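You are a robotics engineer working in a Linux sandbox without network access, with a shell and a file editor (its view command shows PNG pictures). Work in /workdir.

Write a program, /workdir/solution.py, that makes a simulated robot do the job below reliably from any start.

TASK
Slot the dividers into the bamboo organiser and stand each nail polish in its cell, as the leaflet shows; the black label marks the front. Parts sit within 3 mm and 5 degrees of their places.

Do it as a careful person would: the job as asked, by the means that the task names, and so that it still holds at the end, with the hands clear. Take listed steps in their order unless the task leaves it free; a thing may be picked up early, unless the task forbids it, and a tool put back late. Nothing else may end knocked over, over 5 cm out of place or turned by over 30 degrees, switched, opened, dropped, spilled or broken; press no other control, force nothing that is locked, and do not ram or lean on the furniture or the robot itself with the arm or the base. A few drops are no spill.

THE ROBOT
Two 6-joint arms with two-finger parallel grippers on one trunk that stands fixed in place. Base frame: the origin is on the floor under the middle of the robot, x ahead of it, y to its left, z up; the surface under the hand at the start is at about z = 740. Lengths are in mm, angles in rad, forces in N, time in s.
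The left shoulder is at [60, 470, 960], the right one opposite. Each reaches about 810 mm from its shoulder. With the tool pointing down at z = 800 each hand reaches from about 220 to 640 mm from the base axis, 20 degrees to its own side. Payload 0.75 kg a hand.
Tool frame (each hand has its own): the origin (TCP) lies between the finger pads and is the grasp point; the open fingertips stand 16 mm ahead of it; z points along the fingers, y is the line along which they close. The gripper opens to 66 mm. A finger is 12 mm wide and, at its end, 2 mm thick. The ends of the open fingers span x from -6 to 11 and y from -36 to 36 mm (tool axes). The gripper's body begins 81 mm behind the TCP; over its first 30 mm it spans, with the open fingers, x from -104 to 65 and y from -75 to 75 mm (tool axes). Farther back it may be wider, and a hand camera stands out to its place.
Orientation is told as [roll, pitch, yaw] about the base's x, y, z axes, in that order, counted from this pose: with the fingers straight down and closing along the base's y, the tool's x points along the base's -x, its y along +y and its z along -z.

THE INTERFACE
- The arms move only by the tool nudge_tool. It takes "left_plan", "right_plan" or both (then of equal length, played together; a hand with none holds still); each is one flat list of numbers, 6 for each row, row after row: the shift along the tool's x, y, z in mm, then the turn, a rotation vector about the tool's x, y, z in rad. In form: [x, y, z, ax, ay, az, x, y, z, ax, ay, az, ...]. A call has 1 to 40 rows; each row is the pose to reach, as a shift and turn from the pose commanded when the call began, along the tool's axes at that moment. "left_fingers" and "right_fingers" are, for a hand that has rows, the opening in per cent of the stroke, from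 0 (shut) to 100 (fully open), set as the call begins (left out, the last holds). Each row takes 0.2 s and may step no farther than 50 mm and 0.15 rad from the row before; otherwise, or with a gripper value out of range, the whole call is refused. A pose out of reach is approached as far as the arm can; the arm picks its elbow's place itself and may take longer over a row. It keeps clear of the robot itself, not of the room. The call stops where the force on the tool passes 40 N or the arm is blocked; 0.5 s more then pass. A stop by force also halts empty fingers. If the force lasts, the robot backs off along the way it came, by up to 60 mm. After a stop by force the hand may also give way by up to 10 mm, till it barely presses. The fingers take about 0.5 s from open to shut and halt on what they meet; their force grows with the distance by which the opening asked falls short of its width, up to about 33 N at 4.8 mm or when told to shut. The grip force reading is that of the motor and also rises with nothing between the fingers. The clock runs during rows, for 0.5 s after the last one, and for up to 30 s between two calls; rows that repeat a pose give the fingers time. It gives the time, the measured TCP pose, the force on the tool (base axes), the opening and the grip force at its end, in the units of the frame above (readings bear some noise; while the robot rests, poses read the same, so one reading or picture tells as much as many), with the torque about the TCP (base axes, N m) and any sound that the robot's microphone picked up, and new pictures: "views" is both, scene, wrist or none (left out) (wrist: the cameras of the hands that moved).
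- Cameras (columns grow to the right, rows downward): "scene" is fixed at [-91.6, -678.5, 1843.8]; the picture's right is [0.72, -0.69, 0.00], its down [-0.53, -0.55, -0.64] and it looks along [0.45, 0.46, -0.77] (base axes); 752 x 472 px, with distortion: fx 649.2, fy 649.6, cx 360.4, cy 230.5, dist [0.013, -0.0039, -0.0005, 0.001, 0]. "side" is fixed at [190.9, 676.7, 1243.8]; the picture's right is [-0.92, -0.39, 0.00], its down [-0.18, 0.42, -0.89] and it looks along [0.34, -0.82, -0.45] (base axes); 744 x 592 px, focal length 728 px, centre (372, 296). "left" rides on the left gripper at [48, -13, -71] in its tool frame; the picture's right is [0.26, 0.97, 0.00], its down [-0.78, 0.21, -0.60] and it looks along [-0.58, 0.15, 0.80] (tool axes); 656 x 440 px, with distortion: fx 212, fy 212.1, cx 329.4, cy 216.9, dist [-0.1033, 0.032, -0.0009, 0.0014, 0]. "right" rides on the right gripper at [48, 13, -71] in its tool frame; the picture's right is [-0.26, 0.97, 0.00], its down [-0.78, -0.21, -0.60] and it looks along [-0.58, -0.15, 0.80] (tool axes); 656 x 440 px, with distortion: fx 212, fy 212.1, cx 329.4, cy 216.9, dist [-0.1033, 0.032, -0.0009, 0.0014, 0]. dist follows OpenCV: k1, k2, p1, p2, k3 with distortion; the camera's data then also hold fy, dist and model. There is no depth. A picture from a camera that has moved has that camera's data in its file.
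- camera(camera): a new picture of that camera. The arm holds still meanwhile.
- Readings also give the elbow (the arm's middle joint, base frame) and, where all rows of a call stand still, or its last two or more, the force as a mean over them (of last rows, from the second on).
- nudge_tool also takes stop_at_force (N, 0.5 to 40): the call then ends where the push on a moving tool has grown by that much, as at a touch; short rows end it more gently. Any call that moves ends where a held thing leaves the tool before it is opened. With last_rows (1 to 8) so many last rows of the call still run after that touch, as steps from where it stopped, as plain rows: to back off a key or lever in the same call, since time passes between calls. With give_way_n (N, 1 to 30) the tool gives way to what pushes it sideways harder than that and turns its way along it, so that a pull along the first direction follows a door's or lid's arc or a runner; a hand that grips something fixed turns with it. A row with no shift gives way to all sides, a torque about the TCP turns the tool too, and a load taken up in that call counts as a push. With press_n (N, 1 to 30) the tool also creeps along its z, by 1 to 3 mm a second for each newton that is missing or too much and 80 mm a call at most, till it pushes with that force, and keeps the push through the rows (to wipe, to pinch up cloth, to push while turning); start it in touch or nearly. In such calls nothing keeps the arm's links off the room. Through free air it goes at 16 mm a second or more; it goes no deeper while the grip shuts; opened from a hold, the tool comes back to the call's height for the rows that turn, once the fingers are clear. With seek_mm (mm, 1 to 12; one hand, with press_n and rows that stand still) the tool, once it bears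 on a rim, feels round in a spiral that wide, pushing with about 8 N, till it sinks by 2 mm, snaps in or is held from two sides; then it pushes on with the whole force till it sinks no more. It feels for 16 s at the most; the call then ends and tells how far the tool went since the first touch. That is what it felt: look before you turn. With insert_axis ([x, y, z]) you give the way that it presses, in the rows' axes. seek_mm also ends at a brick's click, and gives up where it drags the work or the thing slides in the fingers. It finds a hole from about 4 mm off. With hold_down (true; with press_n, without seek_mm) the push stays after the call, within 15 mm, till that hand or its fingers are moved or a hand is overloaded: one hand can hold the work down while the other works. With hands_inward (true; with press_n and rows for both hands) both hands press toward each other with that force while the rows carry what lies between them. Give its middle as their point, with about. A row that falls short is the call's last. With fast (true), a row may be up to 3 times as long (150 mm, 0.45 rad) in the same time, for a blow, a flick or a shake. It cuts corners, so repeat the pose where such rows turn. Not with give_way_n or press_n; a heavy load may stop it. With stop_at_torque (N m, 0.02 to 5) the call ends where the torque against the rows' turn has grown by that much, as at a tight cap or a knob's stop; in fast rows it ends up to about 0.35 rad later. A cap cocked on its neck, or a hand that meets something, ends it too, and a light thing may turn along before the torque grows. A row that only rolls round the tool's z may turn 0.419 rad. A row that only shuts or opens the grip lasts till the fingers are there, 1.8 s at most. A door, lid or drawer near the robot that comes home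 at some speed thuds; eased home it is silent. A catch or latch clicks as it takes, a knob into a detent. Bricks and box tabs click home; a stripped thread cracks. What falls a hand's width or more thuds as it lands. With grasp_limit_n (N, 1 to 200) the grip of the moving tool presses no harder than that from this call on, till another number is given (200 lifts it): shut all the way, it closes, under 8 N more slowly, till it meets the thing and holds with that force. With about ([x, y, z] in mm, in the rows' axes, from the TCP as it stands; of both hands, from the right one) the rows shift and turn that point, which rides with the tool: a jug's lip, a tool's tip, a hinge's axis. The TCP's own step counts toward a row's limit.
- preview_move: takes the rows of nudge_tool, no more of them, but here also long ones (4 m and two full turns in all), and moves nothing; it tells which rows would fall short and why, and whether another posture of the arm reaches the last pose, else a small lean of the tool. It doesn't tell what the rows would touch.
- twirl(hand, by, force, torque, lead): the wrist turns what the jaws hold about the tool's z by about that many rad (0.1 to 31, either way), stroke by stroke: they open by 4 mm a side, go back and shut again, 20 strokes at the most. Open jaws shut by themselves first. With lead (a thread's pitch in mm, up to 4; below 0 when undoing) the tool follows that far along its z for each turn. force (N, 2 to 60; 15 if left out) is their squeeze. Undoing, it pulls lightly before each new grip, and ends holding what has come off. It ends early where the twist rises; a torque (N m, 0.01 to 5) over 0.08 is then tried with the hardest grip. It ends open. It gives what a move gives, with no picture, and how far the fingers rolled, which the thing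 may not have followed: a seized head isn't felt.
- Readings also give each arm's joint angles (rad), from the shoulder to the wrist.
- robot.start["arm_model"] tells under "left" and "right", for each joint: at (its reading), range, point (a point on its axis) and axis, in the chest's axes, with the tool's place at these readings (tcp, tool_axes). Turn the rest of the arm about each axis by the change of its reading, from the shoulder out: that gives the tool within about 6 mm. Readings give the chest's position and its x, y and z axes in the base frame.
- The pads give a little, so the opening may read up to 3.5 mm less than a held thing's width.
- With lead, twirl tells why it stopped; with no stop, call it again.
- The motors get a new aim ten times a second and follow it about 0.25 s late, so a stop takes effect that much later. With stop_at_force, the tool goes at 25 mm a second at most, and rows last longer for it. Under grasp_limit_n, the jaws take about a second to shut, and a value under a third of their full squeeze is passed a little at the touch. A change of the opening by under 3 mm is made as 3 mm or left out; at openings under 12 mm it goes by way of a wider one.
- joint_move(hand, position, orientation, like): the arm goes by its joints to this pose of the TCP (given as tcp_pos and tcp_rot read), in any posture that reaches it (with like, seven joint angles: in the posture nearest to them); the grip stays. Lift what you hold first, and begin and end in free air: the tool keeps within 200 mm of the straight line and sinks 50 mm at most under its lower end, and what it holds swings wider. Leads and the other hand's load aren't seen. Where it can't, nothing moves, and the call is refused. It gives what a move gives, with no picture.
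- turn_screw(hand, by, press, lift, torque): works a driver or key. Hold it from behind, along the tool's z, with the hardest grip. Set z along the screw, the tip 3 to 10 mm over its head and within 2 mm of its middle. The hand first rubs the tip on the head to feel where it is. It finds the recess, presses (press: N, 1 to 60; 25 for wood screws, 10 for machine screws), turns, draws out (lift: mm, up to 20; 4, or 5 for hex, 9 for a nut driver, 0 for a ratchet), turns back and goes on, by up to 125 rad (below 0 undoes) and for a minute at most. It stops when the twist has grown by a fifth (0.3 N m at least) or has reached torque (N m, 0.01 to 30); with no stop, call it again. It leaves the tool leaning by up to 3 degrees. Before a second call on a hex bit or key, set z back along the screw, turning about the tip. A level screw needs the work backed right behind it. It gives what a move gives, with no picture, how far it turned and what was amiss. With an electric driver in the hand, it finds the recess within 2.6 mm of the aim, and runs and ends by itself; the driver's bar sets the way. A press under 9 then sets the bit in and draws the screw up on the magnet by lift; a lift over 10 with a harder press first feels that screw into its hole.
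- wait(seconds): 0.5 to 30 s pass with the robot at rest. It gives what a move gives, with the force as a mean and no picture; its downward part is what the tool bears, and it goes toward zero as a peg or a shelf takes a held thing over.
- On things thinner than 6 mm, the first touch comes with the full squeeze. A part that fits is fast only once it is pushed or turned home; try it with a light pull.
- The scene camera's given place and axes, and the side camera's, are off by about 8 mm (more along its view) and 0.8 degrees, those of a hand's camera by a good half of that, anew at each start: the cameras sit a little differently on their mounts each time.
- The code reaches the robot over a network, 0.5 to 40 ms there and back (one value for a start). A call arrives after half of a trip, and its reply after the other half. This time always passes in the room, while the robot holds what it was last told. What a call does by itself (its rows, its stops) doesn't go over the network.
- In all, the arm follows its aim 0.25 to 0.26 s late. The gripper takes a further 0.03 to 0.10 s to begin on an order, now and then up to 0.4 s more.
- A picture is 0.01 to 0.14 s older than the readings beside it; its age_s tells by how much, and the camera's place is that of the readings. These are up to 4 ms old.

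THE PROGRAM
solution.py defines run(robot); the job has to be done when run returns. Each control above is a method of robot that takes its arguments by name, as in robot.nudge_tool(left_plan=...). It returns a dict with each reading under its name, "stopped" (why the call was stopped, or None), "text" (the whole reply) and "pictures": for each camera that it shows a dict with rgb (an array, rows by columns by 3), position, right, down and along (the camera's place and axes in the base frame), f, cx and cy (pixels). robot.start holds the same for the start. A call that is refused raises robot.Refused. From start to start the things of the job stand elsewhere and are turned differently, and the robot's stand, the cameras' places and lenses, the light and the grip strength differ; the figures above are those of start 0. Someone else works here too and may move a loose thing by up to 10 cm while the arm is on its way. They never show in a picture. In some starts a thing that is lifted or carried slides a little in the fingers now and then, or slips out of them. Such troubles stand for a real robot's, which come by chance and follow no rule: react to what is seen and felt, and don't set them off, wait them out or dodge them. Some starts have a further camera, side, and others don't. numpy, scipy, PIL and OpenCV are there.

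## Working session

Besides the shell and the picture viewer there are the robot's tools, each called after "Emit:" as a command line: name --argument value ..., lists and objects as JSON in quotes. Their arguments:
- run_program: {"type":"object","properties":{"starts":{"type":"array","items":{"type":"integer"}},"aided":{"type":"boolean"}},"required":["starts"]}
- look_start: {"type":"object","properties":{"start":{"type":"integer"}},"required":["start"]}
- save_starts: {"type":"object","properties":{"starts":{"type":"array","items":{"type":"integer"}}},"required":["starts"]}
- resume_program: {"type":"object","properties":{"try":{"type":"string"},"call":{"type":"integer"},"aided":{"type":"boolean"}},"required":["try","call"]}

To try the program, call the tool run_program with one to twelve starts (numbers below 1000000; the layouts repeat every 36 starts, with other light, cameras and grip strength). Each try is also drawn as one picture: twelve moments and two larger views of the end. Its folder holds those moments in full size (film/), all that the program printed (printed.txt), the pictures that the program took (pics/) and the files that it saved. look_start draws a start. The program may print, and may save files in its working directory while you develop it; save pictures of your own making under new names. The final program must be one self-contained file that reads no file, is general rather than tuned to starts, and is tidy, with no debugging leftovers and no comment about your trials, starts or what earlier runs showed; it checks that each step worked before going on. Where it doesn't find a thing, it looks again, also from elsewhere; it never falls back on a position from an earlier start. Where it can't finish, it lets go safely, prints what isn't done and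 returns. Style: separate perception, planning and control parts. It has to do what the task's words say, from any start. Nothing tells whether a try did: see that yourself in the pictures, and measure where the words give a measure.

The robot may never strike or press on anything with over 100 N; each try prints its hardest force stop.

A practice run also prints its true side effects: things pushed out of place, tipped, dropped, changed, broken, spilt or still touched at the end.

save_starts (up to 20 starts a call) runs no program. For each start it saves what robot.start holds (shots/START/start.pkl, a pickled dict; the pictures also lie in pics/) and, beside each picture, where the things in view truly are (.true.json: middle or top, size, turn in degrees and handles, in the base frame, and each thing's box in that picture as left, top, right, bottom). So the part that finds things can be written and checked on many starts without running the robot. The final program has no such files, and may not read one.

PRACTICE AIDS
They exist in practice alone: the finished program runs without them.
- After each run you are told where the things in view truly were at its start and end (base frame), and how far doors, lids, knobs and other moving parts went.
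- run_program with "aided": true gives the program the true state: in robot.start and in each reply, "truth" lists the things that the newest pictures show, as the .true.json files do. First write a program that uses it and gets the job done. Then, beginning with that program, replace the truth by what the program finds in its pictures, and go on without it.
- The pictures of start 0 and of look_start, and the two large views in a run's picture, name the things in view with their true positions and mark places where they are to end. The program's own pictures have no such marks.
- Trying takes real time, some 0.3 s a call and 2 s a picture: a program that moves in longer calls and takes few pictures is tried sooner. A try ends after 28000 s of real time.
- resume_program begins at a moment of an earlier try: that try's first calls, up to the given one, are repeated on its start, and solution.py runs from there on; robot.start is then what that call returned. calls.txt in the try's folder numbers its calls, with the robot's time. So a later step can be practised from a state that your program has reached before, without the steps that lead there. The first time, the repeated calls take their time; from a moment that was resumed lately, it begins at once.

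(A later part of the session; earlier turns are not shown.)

```bash
cd /workdir && cat src/50_scene* src/65_places*
```

```text
# --------------------------------------------------------------------------------------------------
# Perception, part 3: what stands where. Things are frames in the estimate that have a shape.
# --------------------------------------------------------------------------------------------------

SIDES, REACH = ("left", "right"), 810.0
JOINT_OFFSETS = np.diag(np.array([0.025, 0.015, 0.015, 0.045, 0.025, 0.05]) ** 2)
WOBBLE = spread(0.7, 0.15)


def level_spread(shift, degrees):
    return spread((shift, shift, 0.2), (0.05, 0.05, degrees))


def pivot_spread(fingers, shift, degrees):
    """The covariance of a held thing that slides between the pads and pivots about them."""
    effect = adjoint(fingers @ pose(PAD_MIDDLE))
    return effect @ spread((shift, 0.1, shift), (0.3, degrees, 0.3)) @ effect.T


def told_tool(reply, side):
    rotation = Rotation.from_euler("xyz", reply[f"{side}_tcp_rot"]).as_matrix()
    return pose(reply[f"{side}_tcp_pos"], rotation @ DOWNWARD)


def told_camera(picture):
    axes = np.array([picture["right"], picture["down"], picture["along"]]).T
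    return pose(picture["position"], Rotation.from_matrix(axes).as_matrix())


class Scene(Estimate):
    def __init__(self, start):
        super().__init__()
        self.chains, self.casts, self.angles, self.opening, self.shapes, self.lost = {}, {}, {}, {}, {}, set()
        self.put("table", None, pose((0, 0, TABLE)), spread((0, 0, 2), 0.05))
        chest = pose(start["chest position"], np.array(start["chest axes"]).T)
        for side in SIDES:
            self.chains[side] = Chain(start["arm_model"][side], chest)
            self.put_arm(f"{side} arm", self.chains[side], JOINT_OFFSETS)
            self.put(f"{side} tool", f"{side} arm", np.eye(4), WOBBLE)
            self.put(f"{side} fingers", f"{side} tool", np.eye(4), spread(0.2, 0.15))
            mount = inverse(told_tool(start, side)) @ told_camera(start["pictures"][side])
            self.put(f"{side} camera", f"{side} tool", mount, spread((3.5, 3.5, 6.5), 0.4))
            view = View(start["pictures"][side], f"{side} camera")
            view.mask_fingers(inverse(mount), start[f"{side}_gripper_width"])
            self.casts[side] = view.colour_cast()
        self.read(start)

    def read(self, reply):
        """Takes over the joints' and the grippers' readings."""
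        for side in SIDES:
            angles = self.chains[side].refine(np.array(reply[f"{side}_joint angles"])[Chain.JOINTS], reply[f"{side}_tcp_pos"])
            travel = np.abs(angles - self.angles.get(side, angles)).max()
            if travel > 0.002:
                self.fade(f"{side} tool", 0.85 * np.exp(-travel / 0.3), WOBBLE)
            self.angles[side], self.opening[side] = angles, reply[f"{side}_gripper_width"]
            self.frames[f"{side} arm"].read(angles)

    def view(self, picture, side):
        """A hand camera's picture made ready for fitting; empty fingers in it tell how the camera sits on the hand."""
        view = View(picture, f"{side} camera", self.casts[side])
        if not self.held(side) and self.opening[side] > 15:
            fit = Fit(view, finger_shape(self.opening[side]), *self.predict(f"{side} fingers", view.camera), [])
            if fit.share > 0.75:
                self.learn(f"{side} fingers", view.camera, fit)
        view.mask_fingers(self.pose(f"{side} tool", view.camera), self.opening[side])
        view.place = self.pose(view.camera)
        return view

    # What is where

    def knows(self, name):
        return name in self.frames and bool(self.members(name))

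    def parent(self, name):
        return self.frames[name].parent

    def held(self, side):
        return next((name for name in self.shapes if self.parent(name) == f"{side} fingers"), None)

    def is_upright(self, name):
        return self.pose(name)[2, 2] > 0.94

    def others(self, *names):
        """The things whose poses are known, but for these."""
        return [other for other in self.shapes if other not in names and other not in self.lost]

    def members(self, name):
        """The things whose edges are fitted together under this name."""
        carried = [other for other in SLOTS if other in self.shapes and self.parent(other) == name and self.is_upright(other)]
        return carried + [name] * (name in self.shapes)

    def shape(self, name):
        members = self.members(name)
        if members != [name]:
            return joined([(self.shapes[member], self.pose(member, name)) for member in members])
        return FALLEN_DIVIDERS[DIVIDER_KINDS[name]] if name in SLOTS and not self.is_upright(name) else self.shapes[name]

    def obstacles(self, but):
        """Points on all things that stand about, but for one."""
        return np.vstack([apply(self.pose(name), self.shapes[name].surface()) for name in self.others(but)]
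                         + [apply(self.pose("rack"), RACK_POSTS)])

    def outline(self, name):
        """The rectangle that a thing covers on the table."""
        if name == "rack":
            return rectangle(self.pose(name), RACK_HALF)
        points = apply(self.pose(name), self.shapes[name].surface())[:, :2]
        return cv2.boxPoints(cv2.minAreaRect(points.astype(np.float32))).astype(float)

    def support(self, name, where):
        """What carries a thing at this pose along, if it moves."""
        for holder, half in (("organiser", ORGANISER_HALF), ("rack", RACK_HALF)) if name in PARTS else ():
            if holder in self.frames and (np.abs(apply(inverse(self.pose(holder)) @ where, middle_of(name))[:2]) < half).all():
                return holder
        return "table"

    def place(self, name, parent, where, covariance):
        """Puts a thing at a pose in the base frame, to move with the parent from now on."""
        self.put(name, parent, inverse(self.pose(parent)) @ where, covariance)

    def lose(self, name):
        """Gives up a part's pose, but for where it was last."""
        self.place(name, "table", self.pose(name), spread(10, 3))
        self.lost.add(name)

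    def pinch(self, side, name, covariance):
        """Hands a part over to shut fingers, which have turned it square to their pads and centred it."""
        local = self.pose(name, f"{side} fingers")
        if name in CELLS:
            pivot, across = Z * CAP_MIDDLE, unit(Y - local[:3, 2] * local[1, 2])
        elif self.opening[side] > DIVIDER_HEIGHT / 2:
            pivot, across = middle_of(name), local[:3, 2] * np.sign(local[1, 2])
        else:
            local = nearest_half_turn(local, pose(rotation=DOWNWARD))
            pivot, across = -Z * DIVIDER_HEIGHT, local[:3, 1] * np.sign(local[1, 1])
        local = turn_about(apply(local, pivot), unit(np.cross(across, Y)), np.arccos(min(across[1], 1))) @ local
        self.put(name, f"{side} fingers", shifted(local, -Y * apply(local, pivot)[1]), covariance)

    # What the pictures show

    def fit(self, view, name):
        others = [(self.shapes[other], self.pose(other, view.camera)) for other in self.others(*self.members(name))]
        others += [(hand_shape(self.opening[side]), self.pose(f"{side} tool", view.camera))
                   for side in SIDES if view.camera != f"{side} camera"]
        guess, covariance = self.predict(name, view.camera)
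        return Fit(view, self.shape(name), guess, 1.5 * covariance, others)

    def take_in(self, view, name, fit):
        self.learn(name, view.camera, fit)
        view.place = self.pose(view.camera)

    def track(self, view, name):
        """Refines a thing's pose: True if it is seen there, False if it is not, None if it is out of view."""
        fit = self.fit(view, name)
        if fit.in_view < 15:
            return None
        if name in SLOTS and not self.is_upright(name):
            fit = self._better_way_up(view, name, fit)
        if fit.share < 0.55:
            return False
        self.take_in(view, name, fit)
        return True

    def _better_way_up(self, view, name, fit):
        """Fits a fallen divider afresh as it lies and turned over, and takes what is clearly better; gives the fit that stands."""
        best = max(fit.share, 0.64)
        for angle in (0, np.pi):
            before = dict(self.frames), self.covariance.copy()
            self.put(name, self.parent(name), self.frames[name].local @ turn_about(middle_of(name), X, angle), spread(2, 1.5))
            fresh = self.fit(view, name)
            if fresh.share > best + 0.06 and fresh.count > 60:
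                fit = fresh
            else:
                self.frames, self.covariance = before
            best = max(best, fresh.share)
        return fit

    def locate(self, views, name):
        """Like track, for several pictures; but the organiser and the rack are also searched for in them."""
        seen = [self.track(view, name) for view in views]
        if True in seen or False not in seen:
            return True in seen or None
        return name not in PARTS and any(self.find(view, name) for view in views)

    def find(self, view, name, suspected=None):
        """Searches a picture for a thing and puts it at the guess that fits best; if none does, all stays as it was."""
        new, before = not self.knows(name), (dict(self.frames), dict(self.shapes), self.covariance.copy())
        if new:
            self._introduce(name)
        best = None
        for where, covariance in self._guesses(view, name, new) + self._variants(name, suspected):
            self.place(name, self.support(name, where), where, covariance)
            fit = self.fit(view, name)
            if fit.share > 0.6 and fit.count >= (15 if name in CELLS else 30 if name in SLOTS else 80):
                best = max(best or (0,), (fit.count * fit.share, where, covariance, fit), key=lambda option: option[0])
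        if best is None:
            self.frames, self.shapes, self.covariance = before
            return False
        _, where, covariance, fit = best
        slack = 0 if name in SLOTS else spread((60, 60, 0), (0, 0, 0 if name in CELLS else 20))
        self.place(name, self.support(name, where), where, covariance + slack * (where[2, 2] > 0.999))
        self.take_in(view, name, fit)
        self.lost.discard(name)
        return True

    def _introduce(self, name):
        self.put(name, "table", np.eye(4), np.zeros((6, 6)))
        if name == "rack":
            for divider, kind in DIVIDER_KINDS.items():
                self.put(divider, "rack", RACK_PLACES[divider], spread((0.7, 0.4, 0.2), (0.5, 0.1, 0.2)))
                self.shapes[divider] = DIVIDERS[kind]
        else:
            self.shapes[name] = BottleShape(name) if name in CELLS else ORGANISER

    def _guesses(self, view, name, new):
        """Poses, with covariances, at which a thing may stand upright: a divider does so in its lane or its slot."""
        if name in SLOTS:
            return [(self.pose("rack") @ RACK_PLACES[name], spread((12, 0.7, 1), (1, 1, 0.5))),
                    (self.pose("organiser") @ SLOTS[name], spread((2, 1.5, 10), (1, 4, 0.7)))]
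        if name in CELLS:
            taken = [self.pose(other) for other in self.others(name) if other in CELLS]
            on_top = [] if new else [where for where in propose_bottles(view, name, RIM) if self.support(name, where) == "organiser"]
            return [(where, spread((10, 10, 2), (0.3, 0.3, 0))) for where in propose_bottles(view, name, TRAY_FLOOR) + on_top
                    if all(distance(where, other, 0) > 28 for other in taken)
                    and np.linalg.norm((where[:3, 3] - self.chains["right"].shoulder)[:2]) < REACH]
        last = self.pose(name)
        return [(nearest_half_turn(where, last), level_spread(14, 5)) for where in propose_wood(view, self.shape(name))
                if new or name == "organiser" or distance(where, last, 0) < 140]

    def _variants(self, name, where):
        """Poses, with covariances, that a rough pose of a part may stand for: also standing quite upright or lying quite flat."""
        if where is None:
            return []
        middle = apply(where, middle_of(name))
        if name in CELLS:
            upright = pose(middle - middle_of(name)), spread((5, 5, 3), (0.3, 0.3, 0))
            return [upright] * int(where[2, 2] > 0.9) + [(where, spread(4, (7, 7, 0)))]
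        variants = [(where, spread((7, 3, 3), (9, 1.5, 1.5)))]
        height = TABLE + DIVIDER_THICKNESS / 2 + RIM * (self.support(name, where) == "organiser")
        if abs(where[2, 1]) > 0.8 and abs(middle[2] - height) < 15:
            flat = pose((*middle[:2], height), turn(Z, yaw_of(where)) @ turn(X, np.pi / 2)) @ pose(-middle_of(name))
            variants.append((flat, spread((8, 1, 6), (1, 2.5, 0.5))))
        return [(place @ turn_about(middle_of(name), X, angle), covariance) for place, covariance in variants for angle in (0, np.pi)]

    def suspect(self, views, name, near):
        """Where, by pictures from several sides, a lost part seems to stand or lie; or None."""
        known = np.vstack([apply(self.pose(other), self.shapes[other].filling(3.0)) for other in self.others(name)])
        return propose_dropped(views, self.shapes[name], name if name in CELLS else "bamboo", known, near)

    def label_side(self, view):
        """1 if by this picture the label is on the organiser's front wall, -1 if on its back wall; 0 if it cannot tell."""
        place = self.pose("organiser", view.camera)
        eye = inverse(place)[:3, 3]
        side = -int(np.sign(eye[0]))
        wall = -side * ORGANISER_HALF[0] * X
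        pixels = view.project(apply(place, [[wall + (0, way * y, z) for way in (-1, 1) for y in stretch for z in (24, 30, 36)]
                                            for stretch in ((4, 11, 18), (48, 56, 64))]))
        if -side * unit(eye - wall)[0] < 0.2 or not view.is_free(pixels).all():
            return 0
        middle, beside = np.median(view.sample(pixels) @ (1, 0, -1), axis=1)
        return 0 if beside < 10 else side if middle < 0.5 * beside else -side
# --------------------------------------------------------------------------------------------------
# Planning, part 2: where the organiser has to stand for the left hand to reach all its slots and the
# right hand all its cells, how it gets there, and where the cameras look from.
# --------------------------------------------------------------------------------------------------

MOST_EFFORT = 48.0
LOOKOUTS = ((500, 230, 1030, 0.0, 0.2), (540, 340, 990, -0.3, 0.1), (350, 170, 1000, -0.2, 0.5), (330, 180, 1030, 0.0, 0.0),
            (380, 420, 1030, 0.3, 0.1))
LOW_LOOKOUTS = tuple((x, y + 50, z - 70, yaw, tilt) for x, y, z, yaw, tilt in LOOKOUTS)


def wall_grips(side):
    """The tool's poses, in the organiser's frame, for holding either side wall; the least tilted first."""
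    return [facing @ pose((0, (1 if side == "left" else -1) * (ORGANISER_HALF[1] - 6), RIM)) @ top_grip(x, tilt, 4)
            for tilt in TILTS for x in (-0.5 * PITCH, 0.5 * PITCH, -1.5 * PITCH) for facing in (np.eye(4), HALF_TURN)]


def wall_costs(chain, side, places):
    """The effort of each wall grip (first axis) with the organiser at each pose."""
    costs = []
    for grip in wall_grips(side):
        tools = places @ grip
        outward = np.where(tools[..., 0, 0] < 0, 0, np.inf)
        costs.append(effort(strain(chain, tools, 30), tilt_of(grip)) + outward)
    return np.array(costs)


def plan_wall_grips(chains, path):
    """A grip for each hand that serves for as much of the path as can be, and how many poses that is."""
    costs = {side: np.maximum.accumulate(wall_costs(chains[side], side, path), axis=1) for side in SIDES}
    count = min(np.isfinite(costs[side]).sum(1).max() for side in SIDES)
    return {side: wall_grips(side)[costs[side][:, count - 1].argmin()] for side in SIDES}, count


def divider_strain(chain, places, kind, tilt):
    """The strain of holding a divider at these poses, with the tool facing away from the shoulder."""
    away = ((places[..., :2, 3] - chain.shoulder[:2]) * places[..., :2, 0]).sum(-1) >= 0
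    return strain(chain, np.where(away[..., None, None], places, places @ HALF_TURN) @ top_grip(*best_hold(kind, tilt)), DIVIDER_LIFT)


def bottle_strain(chain, feet, tilt):
    """The strain of holding a bottle at these feet, or carrying it over them, with the tool facing away from the shoulder."""
    out, _, up = apply(cap_grip(tilt), chain.wrist)
    radius = np.linalg.norm(feet[..., :2] - chain.shoulder[:2], axis=-1) + out
    return np.maximum(*[chain.excess(radius, feet[..., 2] + lift + up - chain.shoulder[2]) for lift in (0, BOTTLE_LIFT)])


def stage_efforts(chains, places, stage):
    """The least effort of putting in each part of a stage (first axis) with the organiser at each pose."""
    if stage == "bottles":
        strains = [[bottle_strain(chains["right"], (places @ cell)[..., :3, 3], tilt) for tilt in TILTS] for cell in CELLS.values()]
    else:
        strains = [[divider_strain(chains["left"], places @ slot, stage, tilt) for tilt in DIVIDER_TILTS]
                   for name, slot in SLOTS.items() if DIVIDER_KINDS[name] == stage]
    return np.array([np.min([effort(s, tilt) for s, tilt in zip(by_tilt, TILTS)], axis=0) for by_tilt in strains])


class SlideMap:
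    """The poses to which both hands can slide the organiser past some outlines, and the best ways there."""

    GRID = np.arange(296, 700, 8.0), np.arange(-256, 200, 8.0), np.radians(np.arange(-70, 41, 5))
    SCALE = np.array([1, 1, 130])

    def __init__(self, chains, start, outlines):
        self.chains, self.height = chains, start[2, 3]
        self.facing = np.eye(4) if start[0, 0] > 0 else HALF_TURN
        cells = np.vstack([self._cell(start), list(itertools.product(*self.GRID))])
        places = np.tile(pose(Z * self.height), (len(cells), 1, 1))
        places[:, :2, 3], places[:, :3, :3] = cells[:, :2], Rotation.from_rotvec(np.outer(cells[:, 2], Z)).as_matrix()
        room = clearance(places, ORGANISER_HALF, outlines)
        free = room > min(4, room[0] - 4)
        for side in SIDES:
            free[free] = np.isfinite(wall_costs(chains[side], side, places[free])).any(0)
        free[0] = True
        self.cells, self.places, self.room = cells[free], places[free] @ self.facing, room[free]
        first, second = cKDTree(self.cells * self.SCALE).query_pairs(18.5, output_type="ndarray").T
        length = np.linalg.norm((self.cells[first] - self.cells[second]) * self.SCALE, axis=1) + 0.01
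        tightness = np.maximum(18 - np.minimum(self.room[first], self.room[second]), 0)
        graph = coo_matrix((length * (1 + (tightness / 8) ** 2), (first, second)), (len(self.cells),) * 2)
        self.travel, self.previous = dijkstra(graph, directed=False, indices=0, return_predecessors=True)

    def _cell(self, place):
        return np.r_[place[:2, 3], yaw_of(place @ self.facing)]

    def path(self, goal):
        """Poses from the start to the goal, or as near to it as the organiser gets."""
        misses = np.linalg.norm((self.cells - self._cell(goal)) * self.SCALE, axis=1)
        index = np.where(np.isfinite(self.travel), misses, np.inf).argmin()
        cells = [self._cell(goal)] if misses[index] < 12 else []
        while index >= 0:
            cells.insert(0, self.cells[index])
            index = self.previous[index]
        cells = np.array(cells)
        for _ in range(3):
            cells[1:-1] = (cells[:-2] + cells[1:-1] + cells[2:]) / 3
        return np.array([flat_pose(x, y, self.height, yaw) @ self.facing for x, y, yaw in cells])

    def workplace(self, stages):
        """The pose that suits the first stage and as many after it as can be, or None."""
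        usable = np.isfinite(self.travel) & (self.room > 7)
        places = self.places[usable]
        travel = (self.travel[usable] / 25 + np.maximum(15 - self.room[usable], 0)
                  + 5 * np.abs(self.cells[usable, 2] - self.cells[0, 2]))
        by_stage = [stage_efforts(self.chains, places, stage) for stage in stages]
        for count in range(len(stages), 0, -1):
            efforts = np.concatenate(by_stage[:count])
            costs = np.where(efforts.max(0) < MOST_EFFORT - 8, (efforts.max(0) + efforts.mean(0)) / 2 + travel, np.inf)
            if np.isfinite(costs).any():
                return places[costs.argmin()]
        return None


def lookout_pose(side, x, y, z, yaw, tilt):
    sign = 1 if side == "left" else -1
    return tool_pose((x, sign * y, z), sign * yaw, tilt)


def viewpoints(chain, point):
    """Poses of the tool for its camera to look down at a point from the left, from the right and from straight behind."""
    yaw, found = heading(chain, point), []
    for roll in (-0.4, 0.4, 0.0):
        tools = (turn_about(point, turn(Z, yaw) @ X, roll) @ tool_pose(point, yaw, tilt) @ pose((55, 0, -220))
                 for tilt in (0.2, 0.05, 0.4, -0.15, 0.6, 0.8))
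        found += itertools.islice((tool for tool in tools if chain.overreach(tool) < -10 and chain.is_easy(tool)), 1)
    return found


def watching_pose(chain, point, line=None):
    """The tool's pose for the free hand's camera to look at a point from its own side, and well across a line there; or None."""
    options = []
    for degrees, away, tilt in itertools.product(range(50, 161, 10), (300, 250), (55, 40, 25)):
        yaw = -np.sign(chain.shoulder[1]) * np.radians(degrees)
        eye = point + turn(Z, yaw) @ (-away, 0, 0.57 * away)
        tool = tool_pose(eye, yaw, np.radians(tilt)) @ pose((-48, 0, 71))
        cramped = (max(chain.overreach(tool) + 15, 0) + max(eye[0] - 620, 0)
                   + max(270 - np.linalg.norm(apply(tool, chain.wrist) - chain.shoulder), 0))
        lengthwise = 0 if line is None else max(0.64 - abs(line @ turn(Z, yaw) @ Y), 0)
        options.append((abs(degrees - 110) / 10 - away / 25 - tilt / 10 + cramped + 40 * lengthwise, tool))
    return next((tool for _, tool in sorted(options, key=lambda option: option[0]) if chain.posture(tool) is not None), None)
```

```bash
cd /workdir && cat src/60_planning* src/70_control*
```

```text
# --------------------------------------------------------------------------------------------------
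# Planning, part 1: grips. A part is best taken so that it can go straight to its place. One that has
# fallen is taken as it can be, and set down where it can be taken better.
# --------------------------------------------------------------------------------------------------

Grip = collections.namedtuple("Grip", "tool opening width rise", defaults=[0.0])

TILTS = np.radians([10, 15, 20, 25, 30, 34, 38, 42])
DIVIDER_TILTS = TILTS[:6]
TURNS = np.array([flat_pose(0, 0, 0, angle) for angle in np.radians(np.arange(0, 360, 10))])
TURNING_COSTS = 30 * np.minimum(np.abs(wrap(np.radians(np.arange(0, 360, 10)))), 0.5)
EASY_REACH, DETOUR = 18.0, 90.0
DIVIDER_LIFT, BOTTLE_LIFT = 62.0, BOTTLE_HEIGHT + 20
STAND_FRONT, STAND_TOP = 188.0, 845.0
HAND_CORNERS = np.array([(x, side * y, z) for x, y, z in ((67, 28, -71), (40, 75, -81), (-40, 75, -81), (-115, 25, -95))
                         for side in (-1, 1)], float)
WALL_OPENING, DIVIDER_OPENING, SCOOP_OPENING, EDGE_OPENING, BOTTLE_OPENING, BOTTLE_RELEASE = 38.0, 19.0, 38.0, 56.0, 44.0, 32.0


def heading(chain, points):
    return np.arctan2(points[..., 1] - chain.shoulder[1], points[..., 0] - chain.shoulder[0])


def askew(chain, tools):
    """How far the tool is turned from facing away from the shoulder."""
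    return np.abs(wrap(np.arctan2(-tools[..., 0, 1], tools[..., 1, 1]) - heading(chain, tools[..., :3, 3])))


def tilt_of(held):
    """The tool's tilt when it holds an upright part at this pose in the part's frame."""
    return np.arctan2(-held[..., 2, 0], -held[..., 2, 2])


def backed(tool, way):
    """The tool drawn back, as nearly upward as can be without moving its fingers sideways."""
    return shifted(tool, way * unit(Z - tool[:3, 1] * tool[2, 1]))


def strain(chain, tools, lift):
    """The overreach with the tool at these poses or lifted from them; infinite on the robot's stand."""
    lifted = tools + pose(Z * lift) - np.eye(4)
    corners = (tools[..., None, :3, :3] @ HAND_CORNERS[:, :, None])[..., 0] + tools[..., None, :3, 3]
    on_stand = ((corners[..., 0] < STAND_FRONT) & (corners[..., 2] < STAND_TOP)).any(-1)
    return np.where(on_stand, np.inf, np.maximum(chain.overreach(tools), chain.overreach(lifted)))


def effort(overreach, tilt=0.0):
    """A cost that prefers an upright tool and a bent arm."""
    return np.where(overreach > 0, np.inf, np.degrees(np.abs(tilt)) + 1.2 * np.maximum(overreach + EASY_REACH, 0))


def crowding(grip, obstacles):
    """A cost of how deep some points lie in the hand, with 3 mm to spare, as its fingers open or shut."""
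    local = apply(inverse(grip.tool), obstacles)
    boxes = np.vstack([hand_shape(opening).boxes for opening in np.linspace(grip.opening if grip.rise else grip.width, grip.opening, 3)])
    local = local[(np.abs(local[:, 1]) < 81) & (np.abs(local[:, 0] + 26) < 100) & (local[:, 2] < 21)][:, None]
    depth = np.minimum(local - boxes[:, 0], boxes[:, 1] - local).min(-1).max(initial=-3) + 3
    return 5 * depth + 3 * max(depth - 5, 0) ** 2


def lowest_point(grip):
    """The height of the open fingers' lowest point, or of the hand's less some room to spare."""
    fingers = np.vstack([(hull + Y * grip.opening / 2) * (1, side, 1) for hull in FINGER_HULLS for side in (-1, 1)])
    return min(apply(grip.tool, fingers)[:, 2].min(), apply(grip.tool, HAND_CORNERS)[:, 2].min() - 20)


def cheapest(chain, options, obstacles, floor):
    """Of some (cost, grip) pairs, the best when crowding is counted in; its grip is None if none will do."""
    least, best = np.inf, None
    for cost, grip in sorted(options, key=lambda option: option[0]):
        if cost >= least:
            break
        if lowest_point(grip) > floor:
            cost += crowding(grip, obstacles)
            if cost < least and chain.is_easy(grip.tool):
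                least, best = cost, grip
    return least, best


def top_grip(along, tilt, depth):
    """The tool's pose for holding a top edge that runs along x, the fingers centred on a point of it."""
    return tool_pose((along + (5 + depth) * np.sin(tilt), 0, -depth), 0, tilt)


def best_hold(kind, tilt):
    """Dividers are held deep, and midway between two notches, so that the fingers end up inside cells."""
    return (0 if kind == "long" else -PITCH / 2), tilt, (15 if tilt < 0.48 else 10)


def serves(kind, held):
    """Whether a divider that is held so can go into its slot, the fingers passing those that it crosses."""
    tilt = tilt_of(held)
    along = np.abs(held[..., 0, 3] - (5 - held[..., 2, 3]) * np.sin(tilt))
    placed = along < PITCH + 5 if kind == "long" else np.abs(along - PITCH / 2) < 9
    return placed & (held[..., 1, 1] > 0.9) & (tilt > -0.05) & (tilt < 0.65)


def facing_away(chain, place):
    """A divider's pose or the same turned end for end, whichever points away from the shoulder."""
    return nearest_half_turn(place, flat_pose(0, 0, 0, heading(chain, place[:3, 3])))


def lies_flat(place):
    return abs(place[2, 1]) > 0.97


def pinching(place, slant):
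    """For fingers that lean less than a divider by slant: the pose they are centred on, their opening and their rise.

    They right the divider about its bottom edge as they shut. If it lies flat, one finger first goes under its top edge and raises that.
    """
    if lies_flat(place):
        return place @ pose(rotation=turn(X, -slant)) @ pose(np.sign(slant) * (SCOOP_OPENING / 2 - 6) * Y), SCOOP_OPENING, 26.0
    return place @ turn_about(-Z * DIVIDER_HEIGHT, X, -slant) @ pose(-10 * np.sin(slant) * Y), DIVIDER_OPENING + 62 * abs(np.sin(slant)), 0.0


def face_grips(chain, kind, place, slot):
    """Grips on a divider's faces, with their costs."""
    end, holds, costs = DIVIDER_HALF[kind] - 10, [], []
    for along, tilt, depth in itertools.product(np.unique(np.clip(grid_lines(21) / 2, -end, end)),
                                                (-0.26, 0, *DIVIDER_TILTS, 0.8), (5,) if lies_flat(place) else (15, 10, 5)):
        best_along, _, deepest = best_hold(kind, tilt)
        if depth <= deepest:
            holds.append(top_grip(along, tilt, depth))
            costs.append(abs(along - best_along) / 1.2 + 5 * (deepest - depth) + 200 * max(0.17 - tilt, 0))
    holds, lean = np.array(holds), np.arctan2(place[2, 1], place[2, 2])
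    in_slot = np.where(serves(kind, holds), strain(chain, slot @ holds, DIVIDER_LIFT), np.inf)
    for hand_lean, facing in itertools.product(np.radians([0, 15, 30, 45]), (np.eye(4), HALF_TURN)):
        if -0.13 < abs(lean) - hand_lean < 0.95:
            slant = lean - np.copysign(hand_lean, lean)
            centre, opening, rise = pinching(place, slant)
            tools = centre @ facing @ holds
            here = strain(chain, tools, DIVIDER_LIFT)
            efforts = np.minimum(effort(np.maximum(here, in_slot), tilt_of(holds)), DETOUR + effort(here, tilt_of(holds)))
            for tool, cost in zip(tools, costs + efforts + 6 * askew(chain, tools) + 40 * abs(slant) + 20 * hand_lean):
                yield cost, Grip(tool, opening, DIVIDER_THICKNESS, rise)


def edge_grips(chain, kind, place):
    """Grips across the long edges of a divider that lies about flat, with their costs."""
    flat = place @ pose(-Z * DIVIDER_HEIGHT / 2, turn(X, -np.copysign(np.pi / 2, place[2, 1])))
    alongs = np.r_[grid_lines(3 if kind == "long" else 4), np.multiply((-1, 1), DIVIDER_HALF[kind] - 7)]
    for facing, along, tilt in itertools.product((np.eye(4), HALF_TURN), alongs, np.radians(np.arange(-24, 37, 12))):
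        tool = flat @ facing @ tool_pose((along, 0, 5 * abs(np.sin(tilt)) - 3.5), 0, tilt) @ pose((-3.5, 0, -15.6))
        if flat[2, 2] > 0.8:
            cost = 3 * DETOUR + effort(strain(chain, tool, DIVIDER_LIFT), tilt) + abs(along) / 6 + 6 * askew(chain, tool)
            yield cost, Grip(tool, EDGE_OPENING, DIVIDER_HEIGHT)


def entry_pose(kind, inset, near, far):
    """A divider in its slot's frame: drawn back by inset from the near wall, its ends this high over the rim."""
    half = DIVIDER_HALF[kind]
    return pose((inset - half, 0, near), turn(Y, (near - far) / (2 * half))) @ pose((half, 0, DIVIDER_HEIGHT))


def cap_grip(tilt, yaw=0.0, cap=Z * CAP_MIDDLE):
    """The tool's pose with the pads on the middle of a bottle's cap."""
    return tool_pose(cap, yaw, tilt) @ pose(-PAD_MIDDLE)


def cell_costs(chain, tools, obstacles):
    """The cost of standing a bottle in its cell with the tool at each of these poses."""
    costs = effort(strain(chain, tools, BOTTLE_LIFT)) + np.where(askew(chain, tools) < 1.2, 6 * askew(chain, tools), np.inf)
    for index in np.flatnonzero(np.isfinite(costs)):
        costs[index] += crowding(Grip(tools[index], BOTTLE_RELEASE, 2 * CAP_RADIUS), obstacles)
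    return costs


def standing_grips(chain, place, cell, obstacles):
    """Grips on a standing bottle, with their costs; the best ones let it stand in its cell turned as it is now."""
    for tilt in (*TILTS[2:], 0.9, 1.05, 1.2):
        tools, in_cell = place @ TURNS @ cap_grip(tilt), cell_costs(chain, cell @ TURNS @ cap_grip(tilt), obstacles)
        costs = effort(strain(chain, tools, BOTTLE_LIFT), tilt) + 6 * askew(chain, tools)
        for index, (tool, cost) in enumerate(zip(tools, costs)):
            onward = (in_cell + np.roll(TURNING_COSTS, index)).min() if tilt <= TILTS[-1] else np.inf
            yield cost + min(onward, DETOUR), Grip(tool, BOTTLE_OPENING, 2 * CAP_RADIUS)


def lying_grips(chain, place):
    """Grips on a fallen bottle's cap, with their costs; the best ones let the hand stand it up."""
    for half_turns, tilt in itertools.product((0, 1), np.radians(np.arange(-50, 66, 5))):
        tool = cap_grip(tilt, np.arctan2(place[1, 2], place[0, 2]) + half_turns * np.pi, apply(place, Z * CAP_MIDDLE))
        upright = tilt_of(inverse(place) @ tool)
        if abs(upright) < 2.0:
            cost = effort(strain(chain, tool, BOTTLE_LIFT), tilt / 2) + 6 * askew(chain, tool) + 40 * abs(upright - 0.2)
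            yield cost + DETOUR * (not -0.9 < upright < 1.3), Grip(tool, BOTTLE_OPENING, 2 * CAP_RADIUS)


def plan_grip(scene, chain, name, failed):
    """The best grip on a part, however it stands or lies, shunning the tool poses that have failed; or None."""
    place, goal, obstacles = scene.pose(name), scene.pose("organiser") @ PARTS[name], scene.obstacles(name)
    if name in SLOTS:
        kind = DIVIDER_KINDS[name]
        options = [*face_grips(chain, kind, place, facing_away(chain, goal)), *edge_grips(chain, kind, place)]
    else:
        options = standing_grips(chain, place, goal, obstacles) if scene.is_upright(name) else lying_grips(chain, place)
    options = [(cost + 25 * sum(np.linalg.norm(grip.tool[:3, 3] - tool[:3, 3]) < 20 for tool in failed), grip) for cost, grip in options]
    floor = min(TABLE + FLOOR + 1, apply(place, scene.shapes[name].surface())[:, 2].min() - 2.5)
    return cheapest(chain, options, obstacles, floor)[1]


def plan_turn(scene, chain, colour):
    """The turn with which the held bottle is best stood in its cell, or None if it is not held fit for that."""
    held = scene.pose("right tool", colour)
    costs = TURNING_COSTS + cell_costs(chain, scene.pose("organiser") @ CELLS[colour] @ TURNS @ held, scene.obstacles(colour))
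    return TURNS[costs.argmin()] if costs.min() < DETOUR and -0.2 < tilt_of(held) < 0.95 else None


def clearance(places, half, outlines):
    """The gap between a rectangle at each of these poses and the nearest of some convex outlines or the stand."""
    local = np.c_[rectangle(np.eye(4), half), np.zeros(4), np.ones(4)]
    corners = (places[..., None, :2, :] @ local[:, :, None])[..., 0]
    gaps = [corners[..., 0].min(-1) - STAND_FRONT + 22]
    for outline in outlines:
        normals = np.broadcast_to(unit((np.roll(outline, 1, 0) - outline)[:, ::-1] * (1, -1)), places.shape[:-2] + outline.shape)
        axes = np.concatenate([places[..., :2, :2], np.swapaxes(normals, -1, -2)], -1)
        own, other = corners @ axes, outline @ axes
        gaps.append(np.maximum(own.min(-2) - other.max(-2), other.min(-2) - own.max(-2)).max(-1))
    return np.min(gaps, axis=0)


def table_rests(chain, name, held, points, outlines):
    """Poses of a held part on free spots of the table, with their costs: upright, else lying, else as it hangs."""
    span = np.vstack(outlines)[:, 1]
    spots = np.array([flat_pose(x, y, TABLE, heading(chain, np.array([x, y])) + yaw) for x in range(280, 500, 35)
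                      for y in np.arange(span.min() - 70, span.max() + 70, 35) for yaw in np.linspace(-1.2, 1.2, 7)])
    room = clearance(spots, (40 if name in CELLS else DIVIDER_HALF[DIVIDER_KINDS[name]], 40), outlines)
    spots, room = spots[room > 15], room[room > 15]
    steep = spots @ tool_pose(Z * 30, 0, DIVIDER_TILTS[-1])
    awkward = (strain(chain, steep, DIVIDER_LIFT) > 0) | ~np.array([chain.is_easy(tool) for tool in steep], bool)
    costs = np.abs(np.linalg.norm(spots[:, :2, 3] - chain.shoulder[:2], axis=1) - 430) / 10 + np.maximum(50 - room, 0) / 2 + 45 * awkward
    tilts = {0.2: 3 * DETOUR, tilt_of(held): 0} if abs(held[2, 1]) < 0.5 else {0.0: 3 * DETOUR}
    if name in CELLS:
        tilts[tilt_of(held) - np.copysign(np.pi / 2, tilt_of(held))] = 2 * DETOUR
    for tilt, extra in tilts.items():
        place = tool_pose((0, 0, 0), 0, tilt) @ inverse(held)
        place = shifted(place, -np.r_[apply(place, middle_of(name))[:2], apply(place, points)[:, 2].min()])
        yield from zip(costs + extra, spots @ place)


def rim_rests(organiser, held):
    """A divider held by its edges, laid flat along a wall of the organiser so that a finger can get under its top edge."""
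    up = -np.sign(held[1, 2]) * Z
    for out in (X, Y, -X, -Y):
        top_edge = out * (np.abs(out[:2]) @ ORGANISER_HALF + (DIVIDER_HEIGHT - WALL - RIB) / 2 - 1)
        yield organiser @ pose(top_edge + Z * (RIM + DIVIDER_THICKNESS / 2), np.array([np.cross(up, out), up, out]).T)


def plan_rest(scene, side, outlines):
    """The pose at which to set the held part down, or None."""
    chain, name, width = scene.chains[side], scene.held(side), scene.opening[side]
    held, obstacles = scene.pose(f"{side} tool", name), scene.obstacles(name)
    rests = list(table_rests(chain, name, held, scene.shapes[name].surface(), outlines))
    for place in rim_rests(scene.pose("organiser"), held) if name in SLOTS and width > DIVIDER_HEIGHT / 2 else ():
        slot = facing_away(chain, scene.pose("organiser") @ SLOTS[name])
        rests.append((cheapest(chain, face_grips(chain, DIVIDER_KINDS[name], place, slot), obstacles, TABLE + FLOOR)[0] / 2, place))
    tools = np.array([place @ held for _, place in rests]).reshape(-1, 4, 4)
    costs = [cost for cost, _ in rests] + effort(strain(chain, tools, DIVIDER_LIFT)) + 6 * askew(chain, tools)
    _, grip = cheapest(chain, [(cost, Grip(tool, width + 16, width)) for cost, tool in zip(costs, tools)], obstacles, TABLE - 3)
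    return None if grip is None else grip.tool @ inverse(held)
# --------------------------------------------------------------------------------------------------
# Control, part 1: moving the soft arms. A joint rests short of its aim by a lag that depends on the
# way it last moved; the lags are learnt on the go and put into the rows.
# --------------------------------------------------------------------------------------------------

class Trouble(Exception):
    """A step that did not work."""


class Arm:
    SAG = np.array([0, 8, 3, 0, 0, 0]) / 1000
    FRICTION = np.array([2, 16, 6, 2, 3, 2.5]) / 1000
    LEAST_STEP = 0.0012

    def __init__(self, side, scene):
        self.side, self.scene, self.chain = side, scene, scene.chains[side]
        self.lag = {1: self.SAG - self.FRICTION, -1: self.SAG + self.FRICTION}
        self.way = np.zeros(6)
        self.in_step = False
        self.aim = self.angles - self.SAG

    @property
    def angles(self):
        return self.scene.angles[self.side]

    @property
    def tool(self):
        return self.scene.pose(f"{self.side} tool")

    @property
    def flipped(self):
        """Whether the wrist has rolled over into its other, cramped posture."""
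        return abs(self.angles[3]) > 1.9

    def solve(self, goal, near=None):
        """The joint readings at which the tool truly is at the goal, or None."""
        offsets = self.scene.frames[f"{self.side} arm"].offsets
        end = goal @ inverse(self.scene.frames[f"{self.side} tool"].local)
        angles = self.chain.solve(end, (self.angles if near is None else near) + offsets)
        return None if angles is None else angles - offsets

    def course(self, goals):
        """Joint readings for a series of tool poses. Those out of reach are bridged, as are those that would roll the wrist over."""
        course, last, wrung = [self.angles], self.angles, False
        for goal in goals:
            angles = self.solve(goal, last)
            if angles is not None and abs(angles[3]) > 1.7 and not self.flipped:
                angles, wrung = self.solve(goal, Chain.mirrored(angles)), True
            course.append(np.full(6, np.nan) if angles is None else angles)
            last = last if angles is None else angles
        if angles is None:
            raise Trouble(f"the {self.side} hand cannot reach {np.round(goals[-1][:3, 3])}")
        course, rows = np.array(course), np.arange(len(course))
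        course[1:-1][wrung & (np.abs(course[1:-1, 3]) > 0.7), 3:] = np.nan
        return np.array([np.interp(rows[1:], rows[np.isfinite(joint)], joint[np.isfinite(joint)]) for joint in course.T]).T

    @property
    def slack_aim(self):
        return self.angles - (self.lag[1] + self.lag[-1]) / 2

    def eased(self, goal, point):
        """The goal, leant slightly about a point so that the stiff joints need not move the wrist in or out."""
        now, then = (apply(place, self.chain.wrist) - self.chain.shoulder for place in (self.tool, goal))
        lean = (np.hypot(*now[:2]) - np.hypot(*then[:2])) / (then + self.chain.shoulder - point)[2]
        leant = turn_about(point, unit(np.cross(Z, then)), np.clip(lean, -0.018, 0.018)) @ goal
        return leant if self.chain.overreach(leant) < 2 else goal

    def swung(self, goal, anchor, point, shift):
        """The goal, turned by the wrist alone about an anchor so that a point moves sideways, to the anchor's left."""
        axis = unit(apply(goal, self.chain.wrist) - anchor)
        return turn_about(anchor, axis, shift / np.linalg.norm(np.cross(axis, point - anchor))) @ goal

    def aims(self, course):
        """The aims that make the joints follow a course. A joint with no way to go only stops pressing."""
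        held, self.way, aims = self.angles.copy(), np.zeros(6), []
        self.began = held.copy()
        resting = np.clip(held - self.aim, self.lag[1], self.lag[-1])
        for angles in course:
            moves = np.abs(angles - held) > self.LEAST_STEP
            self.way = np.where(moves, np.sign(angles - held), self.way)
            held = np.where(moves | ((angles - held) * self.way > 0), angles, held)
            aims.append(held - np.where(self.way > 0, self.lag[1], np.where(self.way < 0, self.lag[-1], resting)))
        return aims

    def rows(self, aims):
        """The rows of one call, which count from the pose aimed at so far."""
        start = inverse(self.chain.forward(self.aim)[0])
        self.aim = aims[-1]
        return [float(value) for aim in aims for value in pose_twist(start @ self.chain.forward(aim)[0])]

    def step_size(self, first, second):
        """How many rows a change of aim needs at the least."""
        step = gap(self.chain.forward(first)[0], self.chain.forward(second)[0])
        return max(np.linalg.norm(step[:3]) / 45, np.linalg.norm(step[3:]) / 0.13, np.abs(second - first).max() / 0.2)

    def learn_lags(self):
        lags = self.angles - self.aim
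        stuck = (self.angles - self.began) * self.way < 0.002
        for joint in np.flatnonzero(self.way):
            way = int(self.way[joint])
            surprise = np.clip(lags[joint] - self.lag[way][joint], -0.02, 0.02)
            if not stuck[joint]:
                self.lag[way][joint] += 0.7 * surprise
                self.lag[-way][joint] += 0.2 * surprise
            elif surprise * way < 0:
                self.lag[way][joint] += surprise
        middle = (self.lag[1] + self.lag[-1]) / 2
        friction = np.clip(middle - self.lag[1], 0.0005, 2.5 * self.FRICTION)
        self.lag = {1: middle - friction, -1: middle + friction}


class Body:
    """Both arms, their grippers and the cameras. A move that is stopped, or loses its load, raises Trouble."""

    def __init__(self, robot, scene):
        self.robot, self.scene = robot, scene
        self.arms = {side: Arm(side, scene) for side in SIDES}
        self.shut = dict.fromkeys(SIDES, False)

    def tool(self, side):
        return self.arms[side].tool

    def _call(self, control, sides, **arguments):
        before = dict(self.scene.opening)
        reply = control(**arguments)
        self.scene.read(reply)
        stopped = reply["stopped"] or ("a pose was out of reach" if "out of reach" in reply["text"] else None)
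        for side in sides if stopped else ():
            self.arms[side].aim, self.arms[side].in_step = self.arms[side].slack_aim, False
        for side in SIDES:
            name = self.scene.held(side)
            if name and self.scene.opening[side] < before[side] / 3:
                self.scene.lose(name)
                raise Trouble(f"{title(name)} slipped out of the fingers")
        if stopped:
            raise Trouble(stopped)

    def draw_back(self, side):
        """Raises a hand and draws it in by shoulder and elbow alone, which any posture allows."""
        angles = self.arms[side].angles
        self.play({side: [np.r_[angles[0], 0.1, 1.5, np.clip(angles[3:], -2.9, 2.9)]] * 2})

    def get_in_step(self, side):
        """Goes by the joints to where the hand is, which tells exactly what the arm aims at, and rights its wrist."""
        arm = self.arms[side]
        arm.aim, arm.in_step = arm.slack_aim, True
        place = arm.chain.forward(arm.aim)[0]
        if arm.flipped:
            arm.aim = Chain.mirrored(arm.aim)
        try:
            self._call(self.robot.joint_move, [side], hand=side, position=place[:3, 3].tolist(),
                       orientation=Rotation.from_matrix(place[:3, :3] @ DOWNWARD).as_euler("xyz").tolist(),
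                       like=np.insert(arm.aim, 2, 0).tolist())
        except self.robot.Refused:
            arm.aim, arm.in_step = arm.slack_aim, False

    def play(self, aims, openings=None):
        """Plays aims for one or both arms, in as many rows and calls as they need."""
        rows, options = {side: [] for side in aims}, {}
        last = {side: self.arms[side].aim for side in aims}
        for row in zip(*aims.values()):
            count = int(max(self.arms[side].step_size(last[side], aim) for side, aim in zip(aims, row))) + 1
            for side, aim in zip(aims, row):
                rows[side] += [last[side] + (aim - last[side]) * (i + 1) / count for i in range(count)]
                last[side] = aim
        for side, opening in (openings or {}).items():
            options[f"{side}_fingers"], self.shut[side] = float(min(100 * opening / FULL_OPENING, 100)), bool(opening == 0)
        for first in range(0, len(next(iter(rows.values()))), 40):
            before = {side: self.arms[side].aim for side in aims}
            plans = {f"{side}_plan": self.arms[side].rows(rows[side][first:first + 40]) for side in aims}
            try:
                self._call(self.robot.nudge_tool, aims, **plans, **options)
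            except self.robot.Refused as refusal:
                for side in aims:
                    self.arms[side].aim = before[side]
                raise Trouble(f"a move was refused: {refusal}") from refusal

    def follow(self, goals, free=True, openings=None, rest=1):
        """Takes the tools through series of poses, one a row. Lags are learnt where nothing is touched."""
        courses = {side: self.arms[side].course(poses) for side, poses in goals.items()}
        aims = {side: self.arms[side].aims(course) for side, course in courses.items()}
        self.play({side: rows + rows[-1:] * rest for side, rows in aims.items()}, openings)
        for side in goals if free else ():
            if self.arms[side].flipped:
                raise Trouble(f"the {side} wrist has rolled over")
            self.arms[side].learn_lags()

    def move(self, goals, step=30.0, **options):
        """Moves the tools in straight lines, through a list of poses or to one, at up to step mm a row."""
        poses = {}
        for side, goal in goals.items():
            corners = [self.tool(side)] + (goal if isinstance(goal, list) else [goal])
            poses[side] = [place for start, end in zip(corners, corners[1:]) for place in self.arms[side].chain.line(start, end, step)]
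        longest = max(map(len, poses.values()))
        self.follow({side: rows + rows[-1:] * (longest - len(rows)) for side, rows in poses.items()}, **options)

    def descend(self, goals, heights, tip=(0, 0, 0), step=10.0):
        """Brings a point of the tool down to these heights over its goal in turn, each step mending the last."""
        for height in heights:
            stops = {side: backed(goal, height) for side, goal in goals.items()}
            self.move({side: self.arms[side].eased(stop, apply(stop, tip)) for side, stop in stops.items()}, step=step)

    def fingers(self, openings):
        """Opens or shuts grippers with the arms at rest."""
        aims = {side: self.arms[side].aims([self.arms[side].angles] * 4) for side in openings}
        self.play(aims, openings)

    def look(self, cameras):
        pictures = [self.robot.camera(camera=camera)["pictures"][camera] for camera in cameras]
        return [self.scene.view(picture, camera) for picture, camera in zip(pictures, cameras)]
```

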